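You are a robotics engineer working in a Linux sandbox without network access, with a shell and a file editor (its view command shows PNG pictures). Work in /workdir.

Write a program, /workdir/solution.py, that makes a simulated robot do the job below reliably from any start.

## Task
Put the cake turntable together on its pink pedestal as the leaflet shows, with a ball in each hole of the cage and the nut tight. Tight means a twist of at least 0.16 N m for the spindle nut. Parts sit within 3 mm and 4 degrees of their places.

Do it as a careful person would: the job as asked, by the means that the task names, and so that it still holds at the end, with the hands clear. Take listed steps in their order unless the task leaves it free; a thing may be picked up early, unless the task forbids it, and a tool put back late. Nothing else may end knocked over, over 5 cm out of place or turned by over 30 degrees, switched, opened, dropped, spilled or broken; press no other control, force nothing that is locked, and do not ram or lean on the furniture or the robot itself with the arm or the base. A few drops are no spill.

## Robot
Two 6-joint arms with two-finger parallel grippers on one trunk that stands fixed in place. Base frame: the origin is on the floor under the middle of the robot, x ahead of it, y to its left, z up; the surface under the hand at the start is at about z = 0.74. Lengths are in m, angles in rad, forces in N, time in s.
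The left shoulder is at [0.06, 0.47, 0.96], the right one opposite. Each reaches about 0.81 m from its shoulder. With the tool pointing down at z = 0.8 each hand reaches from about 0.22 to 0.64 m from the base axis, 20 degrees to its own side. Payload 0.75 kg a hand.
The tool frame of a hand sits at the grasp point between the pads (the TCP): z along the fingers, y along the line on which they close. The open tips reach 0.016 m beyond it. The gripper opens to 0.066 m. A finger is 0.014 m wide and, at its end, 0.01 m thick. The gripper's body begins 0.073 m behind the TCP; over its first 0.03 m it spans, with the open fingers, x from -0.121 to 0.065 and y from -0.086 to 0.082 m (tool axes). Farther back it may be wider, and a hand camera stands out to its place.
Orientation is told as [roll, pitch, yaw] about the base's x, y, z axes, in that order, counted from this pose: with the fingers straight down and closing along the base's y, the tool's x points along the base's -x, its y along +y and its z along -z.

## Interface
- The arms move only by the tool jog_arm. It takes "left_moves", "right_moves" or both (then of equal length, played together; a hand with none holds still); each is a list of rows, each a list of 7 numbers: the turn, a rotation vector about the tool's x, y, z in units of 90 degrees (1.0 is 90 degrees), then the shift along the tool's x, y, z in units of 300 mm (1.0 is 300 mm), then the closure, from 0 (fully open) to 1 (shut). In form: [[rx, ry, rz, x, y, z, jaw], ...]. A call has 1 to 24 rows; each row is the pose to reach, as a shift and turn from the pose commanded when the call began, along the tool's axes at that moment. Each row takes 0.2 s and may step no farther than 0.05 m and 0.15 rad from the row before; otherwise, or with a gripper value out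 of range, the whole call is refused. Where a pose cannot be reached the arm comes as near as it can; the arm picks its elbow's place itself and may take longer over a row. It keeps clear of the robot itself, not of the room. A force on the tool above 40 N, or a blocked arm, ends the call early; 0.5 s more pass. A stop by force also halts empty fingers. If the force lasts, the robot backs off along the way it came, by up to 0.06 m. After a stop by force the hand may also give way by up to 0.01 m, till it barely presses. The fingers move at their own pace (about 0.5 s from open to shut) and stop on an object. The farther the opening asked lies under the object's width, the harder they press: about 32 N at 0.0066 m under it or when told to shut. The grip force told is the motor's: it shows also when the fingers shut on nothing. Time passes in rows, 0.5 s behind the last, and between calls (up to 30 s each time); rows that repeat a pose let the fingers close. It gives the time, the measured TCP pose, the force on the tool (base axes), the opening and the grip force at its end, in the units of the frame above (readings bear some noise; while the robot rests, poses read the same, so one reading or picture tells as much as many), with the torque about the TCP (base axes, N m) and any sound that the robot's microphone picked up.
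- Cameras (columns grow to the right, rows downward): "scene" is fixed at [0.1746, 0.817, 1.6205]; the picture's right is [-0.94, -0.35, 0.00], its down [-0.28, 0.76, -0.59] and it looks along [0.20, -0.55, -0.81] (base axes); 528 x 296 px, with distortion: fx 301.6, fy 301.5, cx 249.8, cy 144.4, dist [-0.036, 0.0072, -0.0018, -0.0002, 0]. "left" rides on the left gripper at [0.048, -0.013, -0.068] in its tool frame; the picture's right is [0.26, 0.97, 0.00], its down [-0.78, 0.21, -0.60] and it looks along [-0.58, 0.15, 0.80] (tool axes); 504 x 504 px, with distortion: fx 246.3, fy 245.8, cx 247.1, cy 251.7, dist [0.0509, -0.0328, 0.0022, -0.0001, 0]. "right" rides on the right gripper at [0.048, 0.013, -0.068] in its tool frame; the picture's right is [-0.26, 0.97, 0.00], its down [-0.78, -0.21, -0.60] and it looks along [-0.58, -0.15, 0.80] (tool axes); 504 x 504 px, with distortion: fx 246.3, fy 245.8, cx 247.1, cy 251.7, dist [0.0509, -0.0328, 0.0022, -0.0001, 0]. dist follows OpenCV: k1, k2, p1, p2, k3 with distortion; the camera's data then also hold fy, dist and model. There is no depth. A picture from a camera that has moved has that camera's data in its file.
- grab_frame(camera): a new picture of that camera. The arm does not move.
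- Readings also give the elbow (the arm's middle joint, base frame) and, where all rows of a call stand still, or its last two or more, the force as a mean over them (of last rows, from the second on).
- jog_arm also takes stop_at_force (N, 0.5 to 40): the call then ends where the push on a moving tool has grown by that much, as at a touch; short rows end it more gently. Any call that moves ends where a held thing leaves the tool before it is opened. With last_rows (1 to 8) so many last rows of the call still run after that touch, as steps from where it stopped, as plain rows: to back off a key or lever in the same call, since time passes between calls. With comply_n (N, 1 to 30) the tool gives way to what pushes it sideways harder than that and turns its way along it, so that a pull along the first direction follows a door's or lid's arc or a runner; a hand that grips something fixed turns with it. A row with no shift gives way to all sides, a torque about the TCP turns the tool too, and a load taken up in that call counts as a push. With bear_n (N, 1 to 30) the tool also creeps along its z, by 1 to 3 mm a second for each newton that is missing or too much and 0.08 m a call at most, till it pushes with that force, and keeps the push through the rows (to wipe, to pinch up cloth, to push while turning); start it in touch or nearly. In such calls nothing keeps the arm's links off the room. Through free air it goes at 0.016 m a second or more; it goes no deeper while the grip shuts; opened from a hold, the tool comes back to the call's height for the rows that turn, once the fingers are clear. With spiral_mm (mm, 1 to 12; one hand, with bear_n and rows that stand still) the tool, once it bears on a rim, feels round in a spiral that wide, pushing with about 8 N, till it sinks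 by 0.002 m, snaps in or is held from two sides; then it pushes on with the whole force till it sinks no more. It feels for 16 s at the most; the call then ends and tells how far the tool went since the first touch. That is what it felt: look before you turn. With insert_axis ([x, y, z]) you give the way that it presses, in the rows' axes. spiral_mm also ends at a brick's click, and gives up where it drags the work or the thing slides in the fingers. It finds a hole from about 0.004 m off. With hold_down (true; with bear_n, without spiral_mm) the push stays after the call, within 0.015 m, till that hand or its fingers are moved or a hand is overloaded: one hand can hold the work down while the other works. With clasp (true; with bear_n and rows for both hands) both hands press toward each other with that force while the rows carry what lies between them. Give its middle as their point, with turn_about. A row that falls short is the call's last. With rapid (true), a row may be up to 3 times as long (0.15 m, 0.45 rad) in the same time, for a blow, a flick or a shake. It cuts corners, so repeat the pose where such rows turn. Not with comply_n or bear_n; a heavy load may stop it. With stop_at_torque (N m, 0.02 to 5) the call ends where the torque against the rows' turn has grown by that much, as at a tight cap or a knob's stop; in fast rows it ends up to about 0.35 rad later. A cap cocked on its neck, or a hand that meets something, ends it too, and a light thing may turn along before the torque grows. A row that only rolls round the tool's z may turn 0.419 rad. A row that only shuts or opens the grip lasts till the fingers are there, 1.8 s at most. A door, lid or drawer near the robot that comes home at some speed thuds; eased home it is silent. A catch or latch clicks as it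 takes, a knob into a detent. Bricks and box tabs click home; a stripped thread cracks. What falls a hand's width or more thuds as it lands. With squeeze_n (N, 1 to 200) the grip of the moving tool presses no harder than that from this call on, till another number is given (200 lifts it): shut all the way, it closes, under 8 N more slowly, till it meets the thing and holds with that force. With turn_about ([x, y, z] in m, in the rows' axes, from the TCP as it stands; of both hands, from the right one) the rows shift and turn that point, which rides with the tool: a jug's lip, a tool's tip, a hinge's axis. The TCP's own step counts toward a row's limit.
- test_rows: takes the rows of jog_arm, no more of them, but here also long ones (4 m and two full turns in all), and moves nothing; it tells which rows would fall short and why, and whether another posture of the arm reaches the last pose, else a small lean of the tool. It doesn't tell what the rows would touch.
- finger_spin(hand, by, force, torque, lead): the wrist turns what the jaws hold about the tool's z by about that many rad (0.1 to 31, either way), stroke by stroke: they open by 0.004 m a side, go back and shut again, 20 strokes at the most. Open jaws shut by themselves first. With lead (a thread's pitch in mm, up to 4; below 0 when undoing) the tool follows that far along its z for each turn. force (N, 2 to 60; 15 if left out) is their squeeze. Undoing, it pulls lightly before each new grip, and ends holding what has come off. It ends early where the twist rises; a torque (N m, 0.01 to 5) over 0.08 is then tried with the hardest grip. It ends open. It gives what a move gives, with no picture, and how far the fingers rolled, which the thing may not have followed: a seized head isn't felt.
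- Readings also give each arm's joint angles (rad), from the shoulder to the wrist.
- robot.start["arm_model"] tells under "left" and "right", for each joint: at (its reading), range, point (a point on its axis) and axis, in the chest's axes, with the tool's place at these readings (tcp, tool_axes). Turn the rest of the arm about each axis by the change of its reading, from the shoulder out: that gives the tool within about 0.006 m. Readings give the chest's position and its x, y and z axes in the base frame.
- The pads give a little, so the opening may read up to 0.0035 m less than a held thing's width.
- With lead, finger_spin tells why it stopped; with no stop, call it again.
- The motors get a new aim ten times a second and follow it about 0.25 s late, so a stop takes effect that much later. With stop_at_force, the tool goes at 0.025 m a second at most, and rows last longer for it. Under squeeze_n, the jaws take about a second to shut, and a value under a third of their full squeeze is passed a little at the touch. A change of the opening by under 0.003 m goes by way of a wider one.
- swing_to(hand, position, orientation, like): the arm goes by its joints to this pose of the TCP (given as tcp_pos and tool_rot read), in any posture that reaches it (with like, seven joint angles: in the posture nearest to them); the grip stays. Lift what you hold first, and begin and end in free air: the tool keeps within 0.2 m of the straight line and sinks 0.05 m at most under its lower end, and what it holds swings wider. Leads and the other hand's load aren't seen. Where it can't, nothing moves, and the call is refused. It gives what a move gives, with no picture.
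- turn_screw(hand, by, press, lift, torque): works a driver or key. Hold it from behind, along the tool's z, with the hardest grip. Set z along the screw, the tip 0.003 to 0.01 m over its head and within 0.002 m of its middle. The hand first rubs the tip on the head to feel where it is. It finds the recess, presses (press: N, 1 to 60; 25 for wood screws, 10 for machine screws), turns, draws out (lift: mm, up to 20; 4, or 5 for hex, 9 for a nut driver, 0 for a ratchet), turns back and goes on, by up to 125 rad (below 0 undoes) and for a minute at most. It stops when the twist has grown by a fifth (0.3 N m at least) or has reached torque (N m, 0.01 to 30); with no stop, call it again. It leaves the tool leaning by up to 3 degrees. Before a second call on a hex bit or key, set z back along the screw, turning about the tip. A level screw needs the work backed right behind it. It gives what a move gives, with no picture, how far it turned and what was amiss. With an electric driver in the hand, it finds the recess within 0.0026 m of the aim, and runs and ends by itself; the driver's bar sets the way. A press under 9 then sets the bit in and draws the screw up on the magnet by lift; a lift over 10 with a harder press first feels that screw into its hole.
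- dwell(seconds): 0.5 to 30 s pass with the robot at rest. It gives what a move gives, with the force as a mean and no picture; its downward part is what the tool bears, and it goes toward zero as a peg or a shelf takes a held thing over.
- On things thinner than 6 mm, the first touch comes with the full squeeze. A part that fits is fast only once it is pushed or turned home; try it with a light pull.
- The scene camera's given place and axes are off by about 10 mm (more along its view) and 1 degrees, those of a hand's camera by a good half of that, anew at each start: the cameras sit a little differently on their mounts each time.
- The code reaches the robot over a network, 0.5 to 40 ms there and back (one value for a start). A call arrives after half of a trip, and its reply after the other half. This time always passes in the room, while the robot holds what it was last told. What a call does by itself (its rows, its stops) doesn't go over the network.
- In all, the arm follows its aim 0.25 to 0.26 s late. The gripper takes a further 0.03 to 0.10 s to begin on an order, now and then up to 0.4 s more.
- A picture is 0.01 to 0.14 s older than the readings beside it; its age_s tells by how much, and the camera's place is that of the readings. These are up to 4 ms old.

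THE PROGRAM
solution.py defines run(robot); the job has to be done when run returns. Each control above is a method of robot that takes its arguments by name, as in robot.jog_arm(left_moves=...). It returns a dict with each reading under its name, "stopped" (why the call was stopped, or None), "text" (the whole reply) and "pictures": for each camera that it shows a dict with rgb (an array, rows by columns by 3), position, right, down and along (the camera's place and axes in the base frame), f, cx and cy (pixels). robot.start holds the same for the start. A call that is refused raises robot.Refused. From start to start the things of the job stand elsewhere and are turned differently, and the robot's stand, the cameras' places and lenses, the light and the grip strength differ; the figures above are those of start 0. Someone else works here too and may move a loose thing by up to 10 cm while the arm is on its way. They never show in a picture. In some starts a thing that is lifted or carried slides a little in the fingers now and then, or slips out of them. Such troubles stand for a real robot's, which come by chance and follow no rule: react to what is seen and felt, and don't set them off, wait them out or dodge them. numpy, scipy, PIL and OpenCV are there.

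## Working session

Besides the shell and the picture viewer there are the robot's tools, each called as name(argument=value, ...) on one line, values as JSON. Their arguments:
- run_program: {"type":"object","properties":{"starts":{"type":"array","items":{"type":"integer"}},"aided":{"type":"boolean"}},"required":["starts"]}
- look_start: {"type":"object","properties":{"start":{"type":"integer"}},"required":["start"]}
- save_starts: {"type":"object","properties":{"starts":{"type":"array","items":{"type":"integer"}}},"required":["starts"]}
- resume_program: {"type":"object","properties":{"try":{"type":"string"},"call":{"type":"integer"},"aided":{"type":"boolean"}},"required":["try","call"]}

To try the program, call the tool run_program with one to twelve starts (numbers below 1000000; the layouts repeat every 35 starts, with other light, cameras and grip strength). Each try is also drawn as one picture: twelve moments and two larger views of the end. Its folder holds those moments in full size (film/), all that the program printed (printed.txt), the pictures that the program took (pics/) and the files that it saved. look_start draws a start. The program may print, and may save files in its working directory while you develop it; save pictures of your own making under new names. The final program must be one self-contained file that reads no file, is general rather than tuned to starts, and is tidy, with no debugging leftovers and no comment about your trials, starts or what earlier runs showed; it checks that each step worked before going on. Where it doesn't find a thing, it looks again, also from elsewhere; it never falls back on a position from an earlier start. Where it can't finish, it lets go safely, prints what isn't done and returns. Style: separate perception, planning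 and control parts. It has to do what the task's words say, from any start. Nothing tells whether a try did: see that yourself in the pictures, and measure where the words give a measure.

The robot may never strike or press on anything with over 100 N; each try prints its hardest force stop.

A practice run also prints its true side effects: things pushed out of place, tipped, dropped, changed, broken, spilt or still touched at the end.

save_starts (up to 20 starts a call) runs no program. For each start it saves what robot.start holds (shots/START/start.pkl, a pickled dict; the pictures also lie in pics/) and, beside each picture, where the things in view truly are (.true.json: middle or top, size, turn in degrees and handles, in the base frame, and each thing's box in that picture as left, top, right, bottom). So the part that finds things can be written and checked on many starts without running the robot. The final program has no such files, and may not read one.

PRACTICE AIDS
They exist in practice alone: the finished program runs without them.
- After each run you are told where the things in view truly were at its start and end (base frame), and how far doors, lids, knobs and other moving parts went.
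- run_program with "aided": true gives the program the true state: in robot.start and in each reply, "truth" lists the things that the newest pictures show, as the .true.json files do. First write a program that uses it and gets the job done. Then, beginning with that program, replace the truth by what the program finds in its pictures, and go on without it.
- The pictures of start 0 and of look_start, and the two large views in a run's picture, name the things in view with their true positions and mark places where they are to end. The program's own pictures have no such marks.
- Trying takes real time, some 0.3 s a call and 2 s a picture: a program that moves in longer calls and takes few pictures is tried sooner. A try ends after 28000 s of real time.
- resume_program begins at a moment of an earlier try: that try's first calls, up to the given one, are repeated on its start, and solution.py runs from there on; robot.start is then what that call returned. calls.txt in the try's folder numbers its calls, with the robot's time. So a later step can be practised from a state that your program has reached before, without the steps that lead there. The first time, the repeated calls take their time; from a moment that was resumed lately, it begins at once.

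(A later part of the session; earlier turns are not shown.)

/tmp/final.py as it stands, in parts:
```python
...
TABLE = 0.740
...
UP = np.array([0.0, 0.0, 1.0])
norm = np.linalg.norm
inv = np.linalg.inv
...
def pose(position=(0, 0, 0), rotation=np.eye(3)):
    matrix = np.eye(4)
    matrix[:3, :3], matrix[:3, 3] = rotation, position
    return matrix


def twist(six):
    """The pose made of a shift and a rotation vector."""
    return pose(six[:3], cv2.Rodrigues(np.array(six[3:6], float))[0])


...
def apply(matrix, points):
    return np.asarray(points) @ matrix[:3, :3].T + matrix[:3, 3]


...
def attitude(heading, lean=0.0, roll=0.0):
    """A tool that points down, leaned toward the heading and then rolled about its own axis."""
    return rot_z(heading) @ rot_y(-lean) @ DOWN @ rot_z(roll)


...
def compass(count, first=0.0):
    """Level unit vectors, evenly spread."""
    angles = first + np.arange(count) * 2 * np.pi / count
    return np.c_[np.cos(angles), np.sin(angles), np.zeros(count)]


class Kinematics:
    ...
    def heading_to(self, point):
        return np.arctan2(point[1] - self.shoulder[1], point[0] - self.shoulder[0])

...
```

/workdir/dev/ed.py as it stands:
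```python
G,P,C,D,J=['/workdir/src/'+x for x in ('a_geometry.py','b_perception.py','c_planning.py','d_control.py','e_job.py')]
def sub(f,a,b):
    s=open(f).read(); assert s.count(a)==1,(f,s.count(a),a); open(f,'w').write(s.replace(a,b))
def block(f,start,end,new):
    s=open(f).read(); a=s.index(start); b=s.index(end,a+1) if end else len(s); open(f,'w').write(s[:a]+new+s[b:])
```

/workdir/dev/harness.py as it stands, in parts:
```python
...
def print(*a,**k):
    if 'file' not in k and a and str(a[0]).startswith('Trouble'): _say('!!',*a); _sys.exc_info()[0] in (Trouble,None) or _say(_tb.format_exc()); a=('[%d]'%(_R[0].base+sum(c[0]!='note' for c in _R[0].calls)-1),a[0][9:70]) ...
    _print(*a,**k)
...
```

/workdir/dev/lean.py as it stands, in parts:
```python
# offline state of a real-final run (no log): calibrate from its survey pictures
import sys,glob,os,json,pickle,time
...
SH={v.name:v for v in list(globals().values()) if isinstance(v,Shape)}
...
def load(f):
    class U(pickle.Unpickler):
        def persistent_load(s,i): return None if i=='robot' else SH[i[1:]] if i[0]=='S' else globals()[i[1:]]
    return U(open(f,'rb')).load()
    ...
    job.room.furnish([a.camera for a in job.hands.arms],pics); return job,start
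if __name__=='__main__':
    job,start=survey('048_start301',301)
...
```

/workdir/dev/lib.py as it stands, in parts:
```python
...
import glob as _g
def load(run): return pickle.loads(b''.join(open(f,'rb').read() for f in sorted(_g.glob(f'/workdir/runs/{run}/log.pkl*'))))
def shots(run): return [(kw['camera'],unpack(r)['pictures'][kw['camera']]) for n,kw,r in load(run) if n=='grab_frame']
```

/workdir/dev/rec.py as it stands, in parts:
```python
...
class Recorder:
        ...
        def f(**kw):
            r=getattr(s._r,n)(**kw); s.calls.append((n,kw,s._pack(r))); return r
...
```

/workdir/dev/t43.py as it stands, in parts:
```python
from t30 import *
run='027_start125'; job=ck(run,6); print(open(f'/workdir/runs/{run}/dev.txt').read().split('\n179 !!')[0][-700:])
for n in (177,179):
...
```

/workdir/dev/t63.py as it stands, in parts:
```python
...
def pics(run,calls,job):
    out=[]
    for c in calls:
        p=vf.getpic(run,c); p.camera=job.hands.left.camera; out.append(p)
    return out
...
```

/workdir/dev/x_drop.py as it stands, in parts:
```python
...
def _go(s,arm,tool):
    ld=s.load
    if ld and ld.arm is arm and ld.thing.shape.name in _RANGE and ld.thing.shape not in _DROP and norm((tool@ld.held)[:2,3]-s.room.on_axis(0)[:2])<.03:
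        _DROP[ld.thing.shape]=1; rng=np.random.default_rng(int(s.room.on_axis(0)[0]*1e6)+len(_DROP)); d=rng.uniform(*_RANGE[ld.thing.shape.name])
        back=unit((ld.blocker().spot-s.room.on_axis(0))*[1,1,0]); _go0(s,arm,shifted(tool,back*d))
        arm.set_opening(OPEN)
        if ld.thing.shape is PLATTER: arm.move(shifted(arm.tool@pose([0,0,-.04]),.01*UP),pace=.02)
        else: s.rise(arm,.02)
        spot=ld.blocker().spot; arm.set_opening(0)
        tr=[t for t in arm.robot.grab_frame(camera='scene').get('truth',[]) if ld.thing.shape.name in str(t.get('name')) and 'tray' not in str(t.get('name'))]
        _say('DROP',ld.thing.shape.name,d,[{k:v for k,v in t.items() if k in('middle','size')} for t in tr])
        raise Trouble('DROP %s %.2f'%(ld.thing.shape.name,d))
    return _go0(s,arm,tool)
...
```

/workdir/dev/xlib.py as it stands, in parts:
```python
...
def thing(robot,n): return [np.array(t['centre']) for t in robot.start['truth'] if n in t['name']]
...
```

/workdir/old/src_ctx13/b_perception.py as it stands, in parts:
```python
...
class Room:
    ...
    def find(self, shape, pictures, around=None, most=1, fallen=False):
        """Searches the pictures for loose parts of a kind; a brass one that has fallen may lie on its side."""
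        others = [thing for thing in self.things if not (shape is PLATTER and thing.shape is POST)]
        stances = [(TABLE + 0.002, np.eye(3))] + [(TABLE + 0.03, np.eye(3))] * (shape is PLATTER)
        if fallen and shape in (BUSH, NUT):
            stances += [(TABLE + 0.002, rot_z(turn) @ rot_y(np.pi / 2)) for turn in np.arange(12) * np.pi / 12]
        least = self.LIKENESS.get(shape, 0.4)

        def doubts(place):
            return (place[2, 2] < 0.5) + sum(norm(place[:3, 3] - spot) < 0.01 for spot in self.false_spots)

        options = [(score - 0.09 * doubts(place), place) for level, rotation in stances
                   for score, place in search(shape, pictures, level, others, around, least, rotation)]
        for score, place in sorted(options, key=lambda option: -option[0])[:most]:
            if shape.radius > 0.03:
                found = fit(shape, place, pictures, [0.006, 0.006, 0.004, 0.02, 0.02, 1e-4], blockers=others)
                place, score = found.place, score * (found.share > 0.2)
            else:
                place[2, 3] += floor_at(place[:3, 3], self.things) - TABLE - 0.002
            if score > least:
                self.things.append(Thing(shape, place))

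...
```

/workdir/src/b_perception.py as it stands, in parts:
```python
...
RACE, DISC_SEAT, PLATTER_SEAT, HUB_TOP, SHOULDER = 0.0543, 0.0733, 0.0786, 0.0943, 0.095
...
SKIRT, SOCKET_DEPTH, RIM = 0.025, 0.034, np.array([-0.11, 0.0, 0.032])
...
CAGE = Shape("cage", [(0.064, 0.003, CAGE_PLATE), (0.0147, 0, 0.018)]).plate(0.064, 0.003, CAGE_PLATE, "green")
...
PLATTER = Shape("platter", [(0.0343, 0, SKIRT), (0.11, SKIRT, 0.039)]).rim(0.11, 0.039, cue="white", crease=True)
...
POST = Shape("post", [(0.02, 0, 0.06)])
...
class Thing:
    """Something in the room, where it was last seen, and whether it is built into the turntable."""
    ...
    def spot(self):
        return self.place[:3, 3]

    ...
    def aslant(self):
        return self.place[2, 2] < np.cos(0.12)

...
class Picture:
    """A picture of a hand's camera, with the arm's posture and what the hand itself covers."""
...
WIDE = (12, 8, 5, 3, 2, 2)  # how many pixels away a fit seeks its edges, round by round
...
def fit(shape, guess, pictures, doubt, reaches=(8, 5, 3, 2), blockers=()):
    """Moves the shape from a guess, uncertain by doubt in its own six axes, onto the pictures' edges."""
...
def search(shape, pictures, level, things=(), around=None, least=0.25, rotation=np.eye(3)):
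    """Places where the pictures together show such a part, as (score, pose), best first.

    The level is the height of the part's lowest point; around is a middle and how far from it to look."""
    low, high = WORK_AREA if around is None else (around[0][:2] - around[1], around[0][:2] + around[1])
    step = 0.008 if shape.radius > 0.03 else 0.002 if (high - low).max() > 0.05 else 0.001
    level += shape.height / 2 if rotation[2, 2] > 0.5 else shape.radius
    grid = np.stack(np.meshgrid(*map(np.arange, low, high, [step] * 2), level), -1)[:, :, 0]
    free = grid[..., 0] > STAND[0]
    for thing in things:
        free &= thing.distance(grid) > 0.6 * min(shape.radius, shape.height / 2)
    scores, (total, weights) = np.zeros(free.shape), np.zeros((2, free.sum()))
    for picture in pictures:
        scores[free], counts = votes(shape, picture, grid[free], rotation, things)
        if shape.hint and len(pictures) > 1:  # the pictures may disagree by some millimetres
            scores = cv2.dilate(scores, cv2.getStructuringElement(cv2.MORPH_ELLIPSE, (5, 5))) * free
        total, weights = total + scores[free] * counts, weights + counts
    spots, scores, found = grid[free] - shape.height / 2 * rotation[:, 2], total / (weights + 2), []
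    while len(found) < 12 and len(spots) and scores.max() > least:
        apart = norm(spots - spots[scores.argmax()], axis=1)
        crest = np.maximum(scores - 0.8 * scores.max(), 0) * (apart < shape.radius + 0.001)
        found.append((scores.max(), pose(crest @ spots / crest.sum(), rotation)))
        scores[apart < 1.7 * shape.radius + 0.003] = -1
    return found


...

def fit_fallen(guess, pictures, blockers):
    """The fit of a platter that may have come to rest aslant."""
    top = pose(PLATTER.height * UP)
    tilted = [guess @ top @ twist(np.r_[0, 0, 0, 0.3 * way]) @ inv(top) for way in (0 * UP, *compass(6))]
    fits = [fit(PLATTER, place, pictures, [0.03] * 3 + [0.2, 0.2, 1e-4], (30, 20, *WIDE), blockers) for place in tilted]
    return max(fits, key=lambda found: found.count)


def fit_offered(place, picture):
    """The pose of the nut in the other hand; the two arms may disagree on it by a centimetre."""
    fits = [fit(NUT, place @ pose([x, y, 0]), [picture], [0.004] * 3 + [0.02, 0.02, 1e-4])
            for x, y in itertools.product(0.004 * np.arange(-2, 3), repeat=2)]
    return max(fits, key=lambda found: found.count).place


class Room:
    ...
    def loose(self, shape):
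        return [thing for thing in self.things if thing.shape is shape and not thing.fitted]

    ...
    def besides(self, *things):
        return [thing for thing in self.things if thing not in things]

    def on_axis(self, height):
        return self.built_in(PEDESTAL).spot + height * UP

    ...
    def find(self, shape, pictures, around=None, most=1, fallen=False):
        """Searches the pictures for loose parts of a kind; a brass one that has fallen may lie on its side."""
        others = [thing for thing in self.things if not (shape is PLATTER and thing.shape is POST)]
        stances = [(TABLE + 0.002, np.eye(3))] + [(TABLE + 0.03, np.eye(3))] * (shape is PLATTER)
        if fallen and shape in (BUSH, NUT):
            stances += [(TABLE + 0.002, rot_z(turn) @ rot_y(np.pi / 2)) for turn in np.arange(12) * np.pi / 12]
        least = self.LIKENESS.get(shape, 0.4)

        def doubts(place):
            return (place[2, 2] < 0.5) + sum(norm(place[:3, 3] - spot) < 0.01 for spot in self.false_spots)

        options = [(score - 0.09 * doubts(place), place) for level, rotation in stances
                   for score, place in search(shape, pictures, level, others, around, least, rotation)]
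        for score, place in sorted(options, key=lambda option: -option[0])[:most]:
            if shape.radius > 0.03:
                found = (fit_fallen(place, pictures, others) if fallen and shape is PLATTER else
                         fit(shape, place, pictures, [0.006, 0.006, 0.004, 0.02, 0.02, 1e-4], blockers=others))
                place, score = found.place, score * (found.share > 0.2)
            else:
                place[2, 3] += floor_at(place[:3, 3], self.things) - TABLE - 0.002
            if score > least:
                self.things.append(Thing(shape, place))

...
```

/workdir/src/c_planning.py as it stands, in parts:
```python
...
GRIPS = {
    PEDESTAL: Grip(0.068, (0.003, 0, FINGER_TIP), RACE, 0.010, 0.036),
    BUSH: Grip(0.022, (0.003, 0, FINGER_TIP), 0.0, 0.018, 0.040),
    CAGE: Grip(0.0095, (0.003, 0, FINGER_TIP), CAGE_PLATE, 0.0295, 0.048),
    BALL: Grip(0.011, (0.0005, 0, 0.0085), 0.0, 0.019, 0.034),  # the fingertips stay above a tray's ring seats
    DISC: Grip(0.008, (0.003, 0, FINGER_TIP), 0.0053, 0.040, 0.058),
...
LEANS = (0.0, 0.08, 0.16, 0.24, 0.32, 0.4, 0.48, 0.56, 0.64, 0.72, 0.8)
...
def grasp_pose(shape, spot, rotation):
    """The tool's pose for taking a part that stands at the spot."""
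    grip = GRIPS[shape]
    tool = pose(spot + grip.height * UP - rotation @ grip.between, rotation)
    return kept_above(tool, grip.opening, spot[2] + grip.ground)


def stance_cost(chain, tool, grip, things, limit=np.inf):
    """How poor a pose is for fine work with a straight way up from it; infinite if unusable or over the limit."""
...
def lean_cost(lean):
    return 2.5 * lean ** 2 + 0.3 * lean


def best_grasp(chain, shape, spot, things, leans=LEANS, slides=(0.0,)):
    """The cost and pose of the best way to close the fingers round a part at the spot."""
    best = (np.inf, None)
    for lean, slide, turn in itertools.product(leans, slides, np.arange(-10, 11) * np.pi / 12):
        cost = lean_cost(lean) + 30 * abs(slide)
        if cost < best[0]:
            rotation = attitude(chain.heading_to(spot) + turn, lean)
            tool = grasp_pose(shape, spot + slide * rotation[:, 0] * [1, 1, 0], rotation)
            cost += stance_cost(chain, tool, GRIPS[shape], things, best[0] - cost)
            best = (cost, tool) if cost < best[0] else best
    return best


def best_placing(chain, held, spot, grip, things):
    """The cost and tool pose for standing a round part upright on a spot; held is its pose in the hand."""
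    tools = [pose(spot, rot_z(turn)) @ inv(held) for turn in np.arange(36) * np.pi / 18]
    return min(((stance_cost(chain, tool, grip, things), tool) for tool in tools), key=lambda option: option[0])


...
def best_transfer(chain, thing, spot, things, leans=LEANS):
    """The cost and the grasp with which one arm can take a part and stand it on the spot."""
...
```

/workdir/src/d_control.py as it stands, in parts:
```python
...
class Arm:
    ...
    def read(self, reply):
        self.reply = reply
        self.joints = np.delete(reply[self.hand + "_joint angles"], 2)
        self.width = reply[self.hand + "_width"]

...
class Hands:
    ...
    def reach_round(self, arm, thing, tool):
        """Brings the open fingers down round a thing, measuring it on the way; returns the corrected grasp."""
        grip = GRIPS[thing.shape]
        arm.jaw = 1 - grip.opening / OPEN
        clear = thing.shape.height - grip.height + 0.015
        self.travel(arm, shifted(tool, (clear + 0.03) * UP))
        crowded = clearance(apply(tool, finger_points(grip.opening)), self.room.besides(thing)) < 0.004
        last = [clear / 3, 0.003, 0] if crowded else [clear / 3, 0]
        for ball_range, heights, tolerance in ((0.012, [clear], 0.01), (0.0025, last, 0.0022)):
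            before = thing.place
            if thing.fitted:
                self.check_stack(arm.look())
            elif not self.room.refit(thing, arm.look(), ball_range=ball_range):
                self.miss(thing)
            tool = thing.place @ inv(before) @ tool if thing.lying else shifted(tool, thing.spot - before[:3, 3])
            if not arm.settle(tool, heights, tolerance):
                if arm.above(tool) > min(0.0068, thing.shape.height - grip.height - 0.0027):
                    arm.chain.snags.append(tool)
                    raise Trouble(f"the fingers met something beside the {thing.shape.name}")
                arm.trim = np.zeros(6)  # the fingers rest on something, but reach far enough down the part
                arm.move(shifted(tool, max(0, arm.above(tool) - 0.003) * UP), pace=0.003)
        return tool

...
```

```bash
cd /workdir; export OMP_NUM_THREADS=1 OPENBLAS_NUM_THREADS=1
cat > /tmp/e5.py <<'EOF'
from ed import *
block(P,'def fit_fallen(','def fit_offered(','''def fit_fallen(shape, pictures, things, around):
    """The pose of a wide part that may have come to rest aslant or on top of something; or None."""
    stances = [(TABLE + rise, np.eye(3)) for rise in (0.002, 0.015, 0.03, 0.06, 0.085)]
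    stances += [(TABLE - SKIRT * (shape is PLATTER) + rise, twist(np.r_[0, 0, 0, tilt * way])[:3, :3])
                for rise, tilt in ((0, 0.3), (0, 0.6), (RACE, 0.3)) for way in compass(8)]
    options = [option for level, rotation in stances
               for option in search(shape, pictures, level, things, around, 0.3, rotation)[:1]]
    fits = [fit(shape, place, pictures, [0.02] * 3 + [0.15, 0.15, 1e-4], (20, *WIDE), things)
            for _, place in sorted(options, key=lambda option: -option[0])[:8]]
    best = max(fits, key=lambda found: found.count * found.share, default=None)
    return best.place if best and best.share > 0.4 and best.count > 30 else None


''')
sub(P,'''    level += shape.height / 2 if rotation[2, 2] > 0.5 else shape.radius
''','''    level += shape.height / 2 * rotation[2, 2] + shape.radius * norm(rotation[:2, 2])
''')
sub(P,'''                found = (fit_fallen(place, pictures, others) if fallen and shape is PLATTER else
                         fit(shape, place, pictures, [0.006, 0.006, 0.004, 0.02, 0.02, 1e-4], blockers=others))
''','''                found = fit(shape, place, pictures, [0.006, 0.006, 0.004, 0.02, 0.02, 1e-4], blockers=others)
''')
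sub(P,'''        """Searches the pictures for loose parts of a kind; a brass one that has fallen may lie on its side."""
        others = [thing for thing in self.things if not (shape is PLATTER and thing.shape is POST)]
''','''        """Searches the pictures for loose parts of a kind; one that has fallen may lean, or lie on its side."""
        others = [thing for thing in self.things if not (shape is PLATTER and thing.shape is POST)]
        place = fit_fallen(shape, pictures, others, around) if fallen and shape.radius > 0.03 else None
        if place is not None:
            self.things.append(Thing(shape, place))
            return
''')
block(C,'def best_grasp(','def best_placing(','''def best_grasp(chain, shape, spot, things, leans=LEANS, slides=(0.0,), slant=np.eye(4)):
    """The cost and pose of the best way to close the fingers round a part at the spot.

    The slant takes a part that stands upright there to its true pose."""
    best = (np.inf, None)
    for lean, slide, turn in itertools.product(leans, slides, np.arange(-10, 11) * np.pi / 12):
        cost = lean_cost(lean) + 30 * abs(slide)
        if cost < best[0]:
            rotation = attitude(chain.heading_to(spot) + turn, lean)
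            tool = slant @ grasp_pose(shape, spot + slide * rotation[:, 0] * [1, 1, 0], rotation)
            cost += 4 * abs(tool[2, 1])  # the fingers come straight down, so they should close along a level line
            cost += stance_cost(chain, tool, GRIPS[shape], things, best[0] - cost)
            best = (cost, tool) if cost < best[0] else best
    return best


''')
sub(C,'''    best = (np.inf, None)
    for lean in leans:
        if lean_cost(lean) > best[0]:
            break
        cost, tool = best_grasp(chain, thing.shape, thing.spot, others, [lean])
        if tool is not None:
            cost += best_placing(chain, inv(tool) @ pose(thing.spot), spot, GRIPS[thing.shape], others)[0]
''','''    best, place = (np.inf, None), thing.place if thing.aslant else pose(thing.spot)
    for lean in leans:
        if lean_cost(lean) > best[0]:
            break
        cost, tool = best_grasp(chain, thing.shape, thing.spot, others, [lean], slant=place @ pose(-thing.spot))
        if tool is not None:
            cost += best_placing(chain, inv(tool) @ place, spot, GRIPS[thing.shape], others)[0]
''')
sub(D,'''            before = thing.place
''','''            before, aslant = thing.place, thing.aslant
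''')
sub(D,'''@ tool if thing.lying else''','''@ tool if aslant else''')
sub(P,'''        return self.place[2, 2] < np.cos(0.12)''','''        return self.place[2, 2] < np.cos(0.1)''')
EOF
PYTHONPATH=dev:$PYTHONPATH python3 /tmp/e5.py
cat > dev/fallen.py <<'EOF'
# fallen.py RUN CK SHAPE : refit the first look-round after a staged drop, and plan the grasp
exec(open('/workdir/dev/lean.py').read().split("if __name__")[0])
import re
def log(run):
    return pickle.loads(b''.join(open(f,'rb').read() for f in sorted(glob.glob(f'/workdir/runs/{run}/log.pkl*'))))
def after(run,job,n0,count=3):
    out=[]; n=-1
    for c in log(run):
        if c[0]=='note': continue
        n+=1
        if n>n0 and c[0]=='grab_frame' and c[1]['camera']!='scene':
            h=c[1]['camera']; s=dict(c[2]['pictures'][h]); s['rgb']=cv2.imdecode(s['rgb'],1); out.append(Picture(getattr(job.hands,h).camera,s,w[h]))
            if len(out)==count: break
        elif c[0]!='grab_frame': w={h:c[2][h+'_width'] for h in('left','right')}
    return out
if __name__=='__main__':
  for run in sys.argv[3:]:
    shape=SH[sys.argv[2]]; job=load(f'/workdir/runs/{run}/ck{sys.argv[1]}.pkl'); room=job.room; room.things=room.besides(*room.loose(shape))
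    n0=int(re.search(r'(\d+) !! Trouble: DROP '+shape.name,open(f'/workdir/runs/{run}/dev.txt').read()).group(1)); pics=after(run,job,n0); t0=time.time()
    look=pics[len(pics)//2].tool; room.find(shape,pics,(look[:3,3]+.17*look[:3,2],.16),fallen=True); t=room.loose(shape)
    if not t: print(run,'none'); continue
    t=t[0]; f=fit(shape,t.place,pics,[1e-4]*6,(2,),room.besides(t)); t1=time.time()
    pl=[best_transfer(a.chain,t,room.on_axis(RACE if shape is CAGE else DISC_SEAT),room.things) for a in job.hands.arms] if shape is not PLATTER else []
    print(run[-3:],apply(t.place,shape.height/2*UP).round(3),'tilt %.2f share %.2f n %d t %.0f'%(np.arccos(t.place[2,2]),f.share,f.count,t1-t0),[(round(c,1),None if p is None else round(np.arccos(-p[2,2]),2)) for c,p in pl])
EOF
for s in 0 1 2 3 4 5 6 7 8 9 10 11; do echo 052_start$((900+s)); done | xargs -P4 -n3 python3 dev/fallen.py 3 cage 2>&1 | sed 's/np.float64//g' | sort
```

```text
900 [0.438 0.133 0.777] tilt 0.49 share 0.76 n 317 t 10 [((0.2), (0.49)), (inf, None)]
901 [0.393 0.144 0.76 ] tilt 0.12 share 0.87 n 365 t 10 [((0.1), (0.12)), (inf, None)]
902 [0.464 0.315 0.815] tilt 0.53 share 0.72 n 283 t 9 [((0.3), (0.53)), (inf, None)]
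903 [ 0.346 -0.063  0.762] tilt 0.01 share 0.87 n 342 t 10 [((0.3), (0.24)), ((0.2), (0.16))]
904 [0.401 0.016 0.778] tilt 0.44 share 0.57 n 258 t 10 [((1.0), (0.09)), ((2.1), (1.08))]
905 [ 0.36  -0.003  0.761] tilt 0.18 share 0.98 n 260 t 9 [((0.1), (0.18)), ((1.6), (0.46))]
906 [0.416 0.18  0.776] tilt 0.48 share 0.73 n 310 t 9 [((0.2), (0.48)), (inf, None)]
907 [0.415 0.197 0.782] tilt 0.60 share 0.66 n 242 t 9 [((0.2), (0.6)), (inf, None)]
908 [0.438 0.056 0.78 ] tilt 0.52 share 0.67 n 273 t 11 [((1.0), (0.05)), (inf, None)]
909 [0.462 0.268 0.814] tilt 0.48 share 0.64 n 254 t 10 [((0.2), (0.48)), (inf, None)]
910 [0.367 0.154 0.778] tilt 0.49 share 0.66 n 288 t 9 [((0.2), (0.49)), (inf, None)]
911 [0.399 0.155 0.775] tilt 0.44 share 0.75 n 308 t 10 [((0.2), (0.44)), (inf, None)]
```

```bash
cd /workdir; ls; ls dev; wc -l src/*.py; ls runs | tail -30
```

```text
dev
old
pics
runs
shots
solution.py
src
start0
view
ba.py
ba2.py
ba3.py
bjump.py
bmap.py
bp2.py
bp3.py
bpairs.py
bpairs2.py
cam.py
ctl.py
ctl2.py
dry.py
dry2.py
e1.py
e2.py
e3.py
e4.py
e5.py
e6.py
ed.py
fallen.py
film.py
fing.py
harness.py
jm.py
kin.py
lag.py
lag2.py
lean.py
lib.py
mk.sh
mont.py
off.py
off2.py
off3.py
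ov.py
p1.py
p2.py
p3.py
p4.py
p5.py
rec.py
rings.py
rings2.py
rings3.py
rings4.py
sheet.py
t1.py
t10.py
t11.py
t12.py
t13.py
t14.py
t15.py
t16.py
t17.py
t18.py
t19.py
t2.py
t20.py
t21.py
t22.py
t23.py
t24.py
t25.py
t26.py
t27.py
t28.py
t29.py
t3.py
t30.py
t31.py
t32.py
t33.py
t34.py
t35.py
t36.py
t37.py
t4.py
t40.py
t41.py
t42.py
t43.py
t44.py
t45.py
t5.py
t50.py
t51.py
t52.py
t53.py
t54.py
t55.py
t56.py
t6.py
t60.py
t61.py
t62.py
t63.py
t64.py
t65.py
t7.py
t8.py
t9.py
truth.py
verify.py
vf.py
x1.py
x2.py
x3.py
x4.py
x5.py
x6.py
x7.py
x_301.py
x_drop.py
x_few.py
x_nut.py
xlib.py
zoom.py
   151 src/a_geometry.py
   781 src/b_perception.py
   431 src/c_planning.py
   724 src/d_control.py
   167 src/e_job.py
  2254 total
047_start291
047_start292
047_start293
048_start294
048_start295
048_start296
048_start297
048_start298
048_start299
048_start300
048_start301
048_start302
048_start303
048_start304
048_start305
050_start301
051_start301
052_start900
052_start901
052_start902
052_start903
052_start904
052_start905
052_start906
052_start907
052_start908
052_start909
052_start910
052_start911
syn301
```

```bash
cd /workdir; cat src/e_job.py
```

```text
# ======================================================================================================
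# The job
# ======================================================================================================

class Job:
    """The leaflet's steps. Each one checks its result, and can be begun again after a trouble."""

    ATTEMPTS = 8
    CLOSE_LOOKS = {"left": ((PEDESTAL, (-1.2, 0, 1.3)), (CAGE, (0,)), (PLATTER, (0.8,))),
                   "right": ((CAGE, (1.2, 0, -1.3)), (DISC, (0.5,)), (PEDESTAL, (0,)))}

    def __init__(self, robot):
        self.room = Room()
        self.hands = Hands(robot, self.room)

    def steps(self):
        return [("finding the parts", self.survey), ("getting at the pedestal", self.hands.bring_stack_nearer),
                ("the bush", self.fit_bush), ("the cage", self.fit_cage),
                *[(f"ball {number}", self.add_ball) for number in range(1, len(POCKETS) + 1)],
                ("a ball in each hole", self.complete_cage), ("the disc", self.fit_disc),
                ("starting the nut", self.start_nut), ("tightening the nut", self.tighten_nut),
                ("the platter", self.fit_platter)]

    def persist(self, step):
        """Tries a step till it has worked; False if it never does."""
        for attempt in range(self.ATTEMPTS):
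            try:
                if attempt:
                    self.hands.recover(regrasp=attempt > 1)
                step()
                return True
            except Exception as trouble:  # whatever goes wrong, the hands must still end empty and clear
                print(f"Trouble: {trouble}.")
        return False

    def survey(self):
        """Looks the table over, and calibrates both arms on the large parts that they see."""
        hands, room, pictures = self.hands, self.room, []
        for arm in hands.arms:
            arm.anchor()
        for arm in hands.arms:
            swept = hands.sweep(arm)
            arm.camera.balance([picture.raw for picture in swept])
            calibrate_mount(arm.camera, swept)
            room.note_landmarks(swept)
            pictures += swept
            for shape, turns in self.CLOSE_LOOKS[arm.hand]:
                spot = room.sighted(shape)
                close = [] if spot is None else hands.look_round(spot, turns, arm)
                room.note_landmarks(close)
                pictures += close
        if room.sighted(PEDESTAL) is None:
            raise Trouble("the pedestal cannot be found")
        room.furnish([arm.camera for arm in hands.arms], pictures)

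    def inspect_seat(self, thing, height, picture, tolerance):
        """Whether a part sits on its seat, and where else it shows; in doubt it is looked at from other sides."""
        room, elsewhere = self.room, None
        for view in itertools.chain([picture], self.hands.views_round(room.on_axis(height), (0, -1.2, 1.2))):
            if thing.shape is not PLATTER:
                self.hands.check_stack(view)
            seat = thing.place = pose(room.on_axis(height))
            found = room.refit(thing, view, 0.005)
            seen, thing.place = thing.place, seat
            off = (seen - seat)[:3, 3]
            if found and max(norm(off[:2]), off[2]) < tolerance and seen[2, 2] > np.cos(0.08):
                return True, None
            elsewhere = seen if found else elsewhere
        return False, elsewhere

    def confirm(self, shape, height, picture, tolerance=0.004):
        """Checks that a part sits on its seat; if not, it counts as loose again."""
        thing = self.room.built_in(shape)
        seated, elsewhere = self.inspect_seat(thing, height, picture, tolerance)
        if not seated:
            if elsewhere is None:
                self.hands.miss(thing)
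            thing.place, thing.fitted = elsewhere, False
            raise Trouble(f"the {shape.name} is not on its seat")

    def fit_part(self, shape, rest, entry):
        if not self.room.built_in(shape):
            arm = self.hands.fetch(shape, self.room.on_axis(rest))
            self.hands.thread_on(rest, entry)
            self.hands.leave(self.room.on_axis(rest), True)
            self.confirm(shape, rest, arm.look())

    def fit_bush(self):
        self.fit_part(BUSH, RACE, THREAD_TOP)

    def fit_cage(self):
        self.fit_part(CAGE, RACE, SHOULDER)

    def fit_disc(self):
        self.fit_part(DISC, DISC_SEAT, SHOULDER)

    def count_balls(self):
        arm = self.hands.nearest_arm(self.room.on_axis(0))
        picture = self.hands.view(arm, viewpoint(arm.chain, self.room.on_axis(RACE), distance=0.15))
        if not self.room.inspect_cage(picture, margin=0.0):
            self.hands.check_stack(picture)
            raise Trouble("the cage's holes do not show")
        return sum(self.room.filled)

    def add_ball(self):
        hands, room = self.hands, self.room
        if not any(room.filled) and not hands.load:
            self.count_balls()
        if not all(room.filled):
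            index = room.filled.index(False)
            arm = hands.fetch(BALL, room.pocket(index) + MOUTH * UP)
            hands.drop_in(index)
            room.inspect_cage(arm.look())
            if not room.filled[index]:
                hands.last_seen[BALL] = room.pocket(index)
                raise Trouble("the ball did not stay in its hole")

    def complete_cage(self):
        if self.hands.load or self.count_balls() < len(POCKETS):
            self.add_ball()
            if self.count_balls() < len(POCKETS):
                raise Trouble("a hole of the cage is still empty")

    def start_nut(self):
        hands, room, arm = self.hands, self.room, self.hands.left
        if not room.built_in(NUT):
            hands.fetch(NUT, room.on_axis(NUT_START), [arm], [0.0])
            hands.thread_on(NUT_START, THREAD_TOP, nut_attitude(arm.chain, room.on_axis(NUT_START), STROKE))
            hands.catch_thread()
            self.confirm(NUT, NUT_START - PITCH, arm.look())

    def tighten_nut(self):
        self.start_nut()
        nut = self.room.built_in(NUT)
        if not self.hands.screw_down(nut):  # the thread takes the nut one way up only
            self.hands.lift_off(nut)
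            self.hands.turn_over(nut)
            raise Trouble("the nut was upside down")
        nut.place = pose(self.room.on_axis(NUT_SEAT))
        if not self.inspect_seat(nut, NUT_SEAT, self.hands.left.look(), 0.003)[0]:
            raise Trouble("the nut is not down on the bush")

    def fit_platter(self):
        hands, room, arm = self.hands, self.room, self.hands.left
        if not room.built_in(PLATTER):
            if not hands.load:
                platter, _, *pinch = hands.plan_pinch()
                hands.take_platter(platter, *pinch)
            hands.lay_platter()
        picture = hands.view(arm, viewpoint(arm.chain, room.on_axis(PLATTER_SEAT + PLATTER.height)))
        self.confirm(PLATTER, PLATTER_SEAT, picture, 0.009)

    def withdraw(self):
        self.hands.recover(regrasp=True)
        for arm in self.hands.arms:
            self.hands.park(arm)


def run(robot):
    job = Job(robot)
    steps = job.steps()
    while steps and job.persist(steps[0][1]):
        steps.pop(0)
    job.persist(job.withdraw)
    print("Not done: " + ", ".join(name for name, _ in steps) + "." if steps else "The turntable is together.")
```

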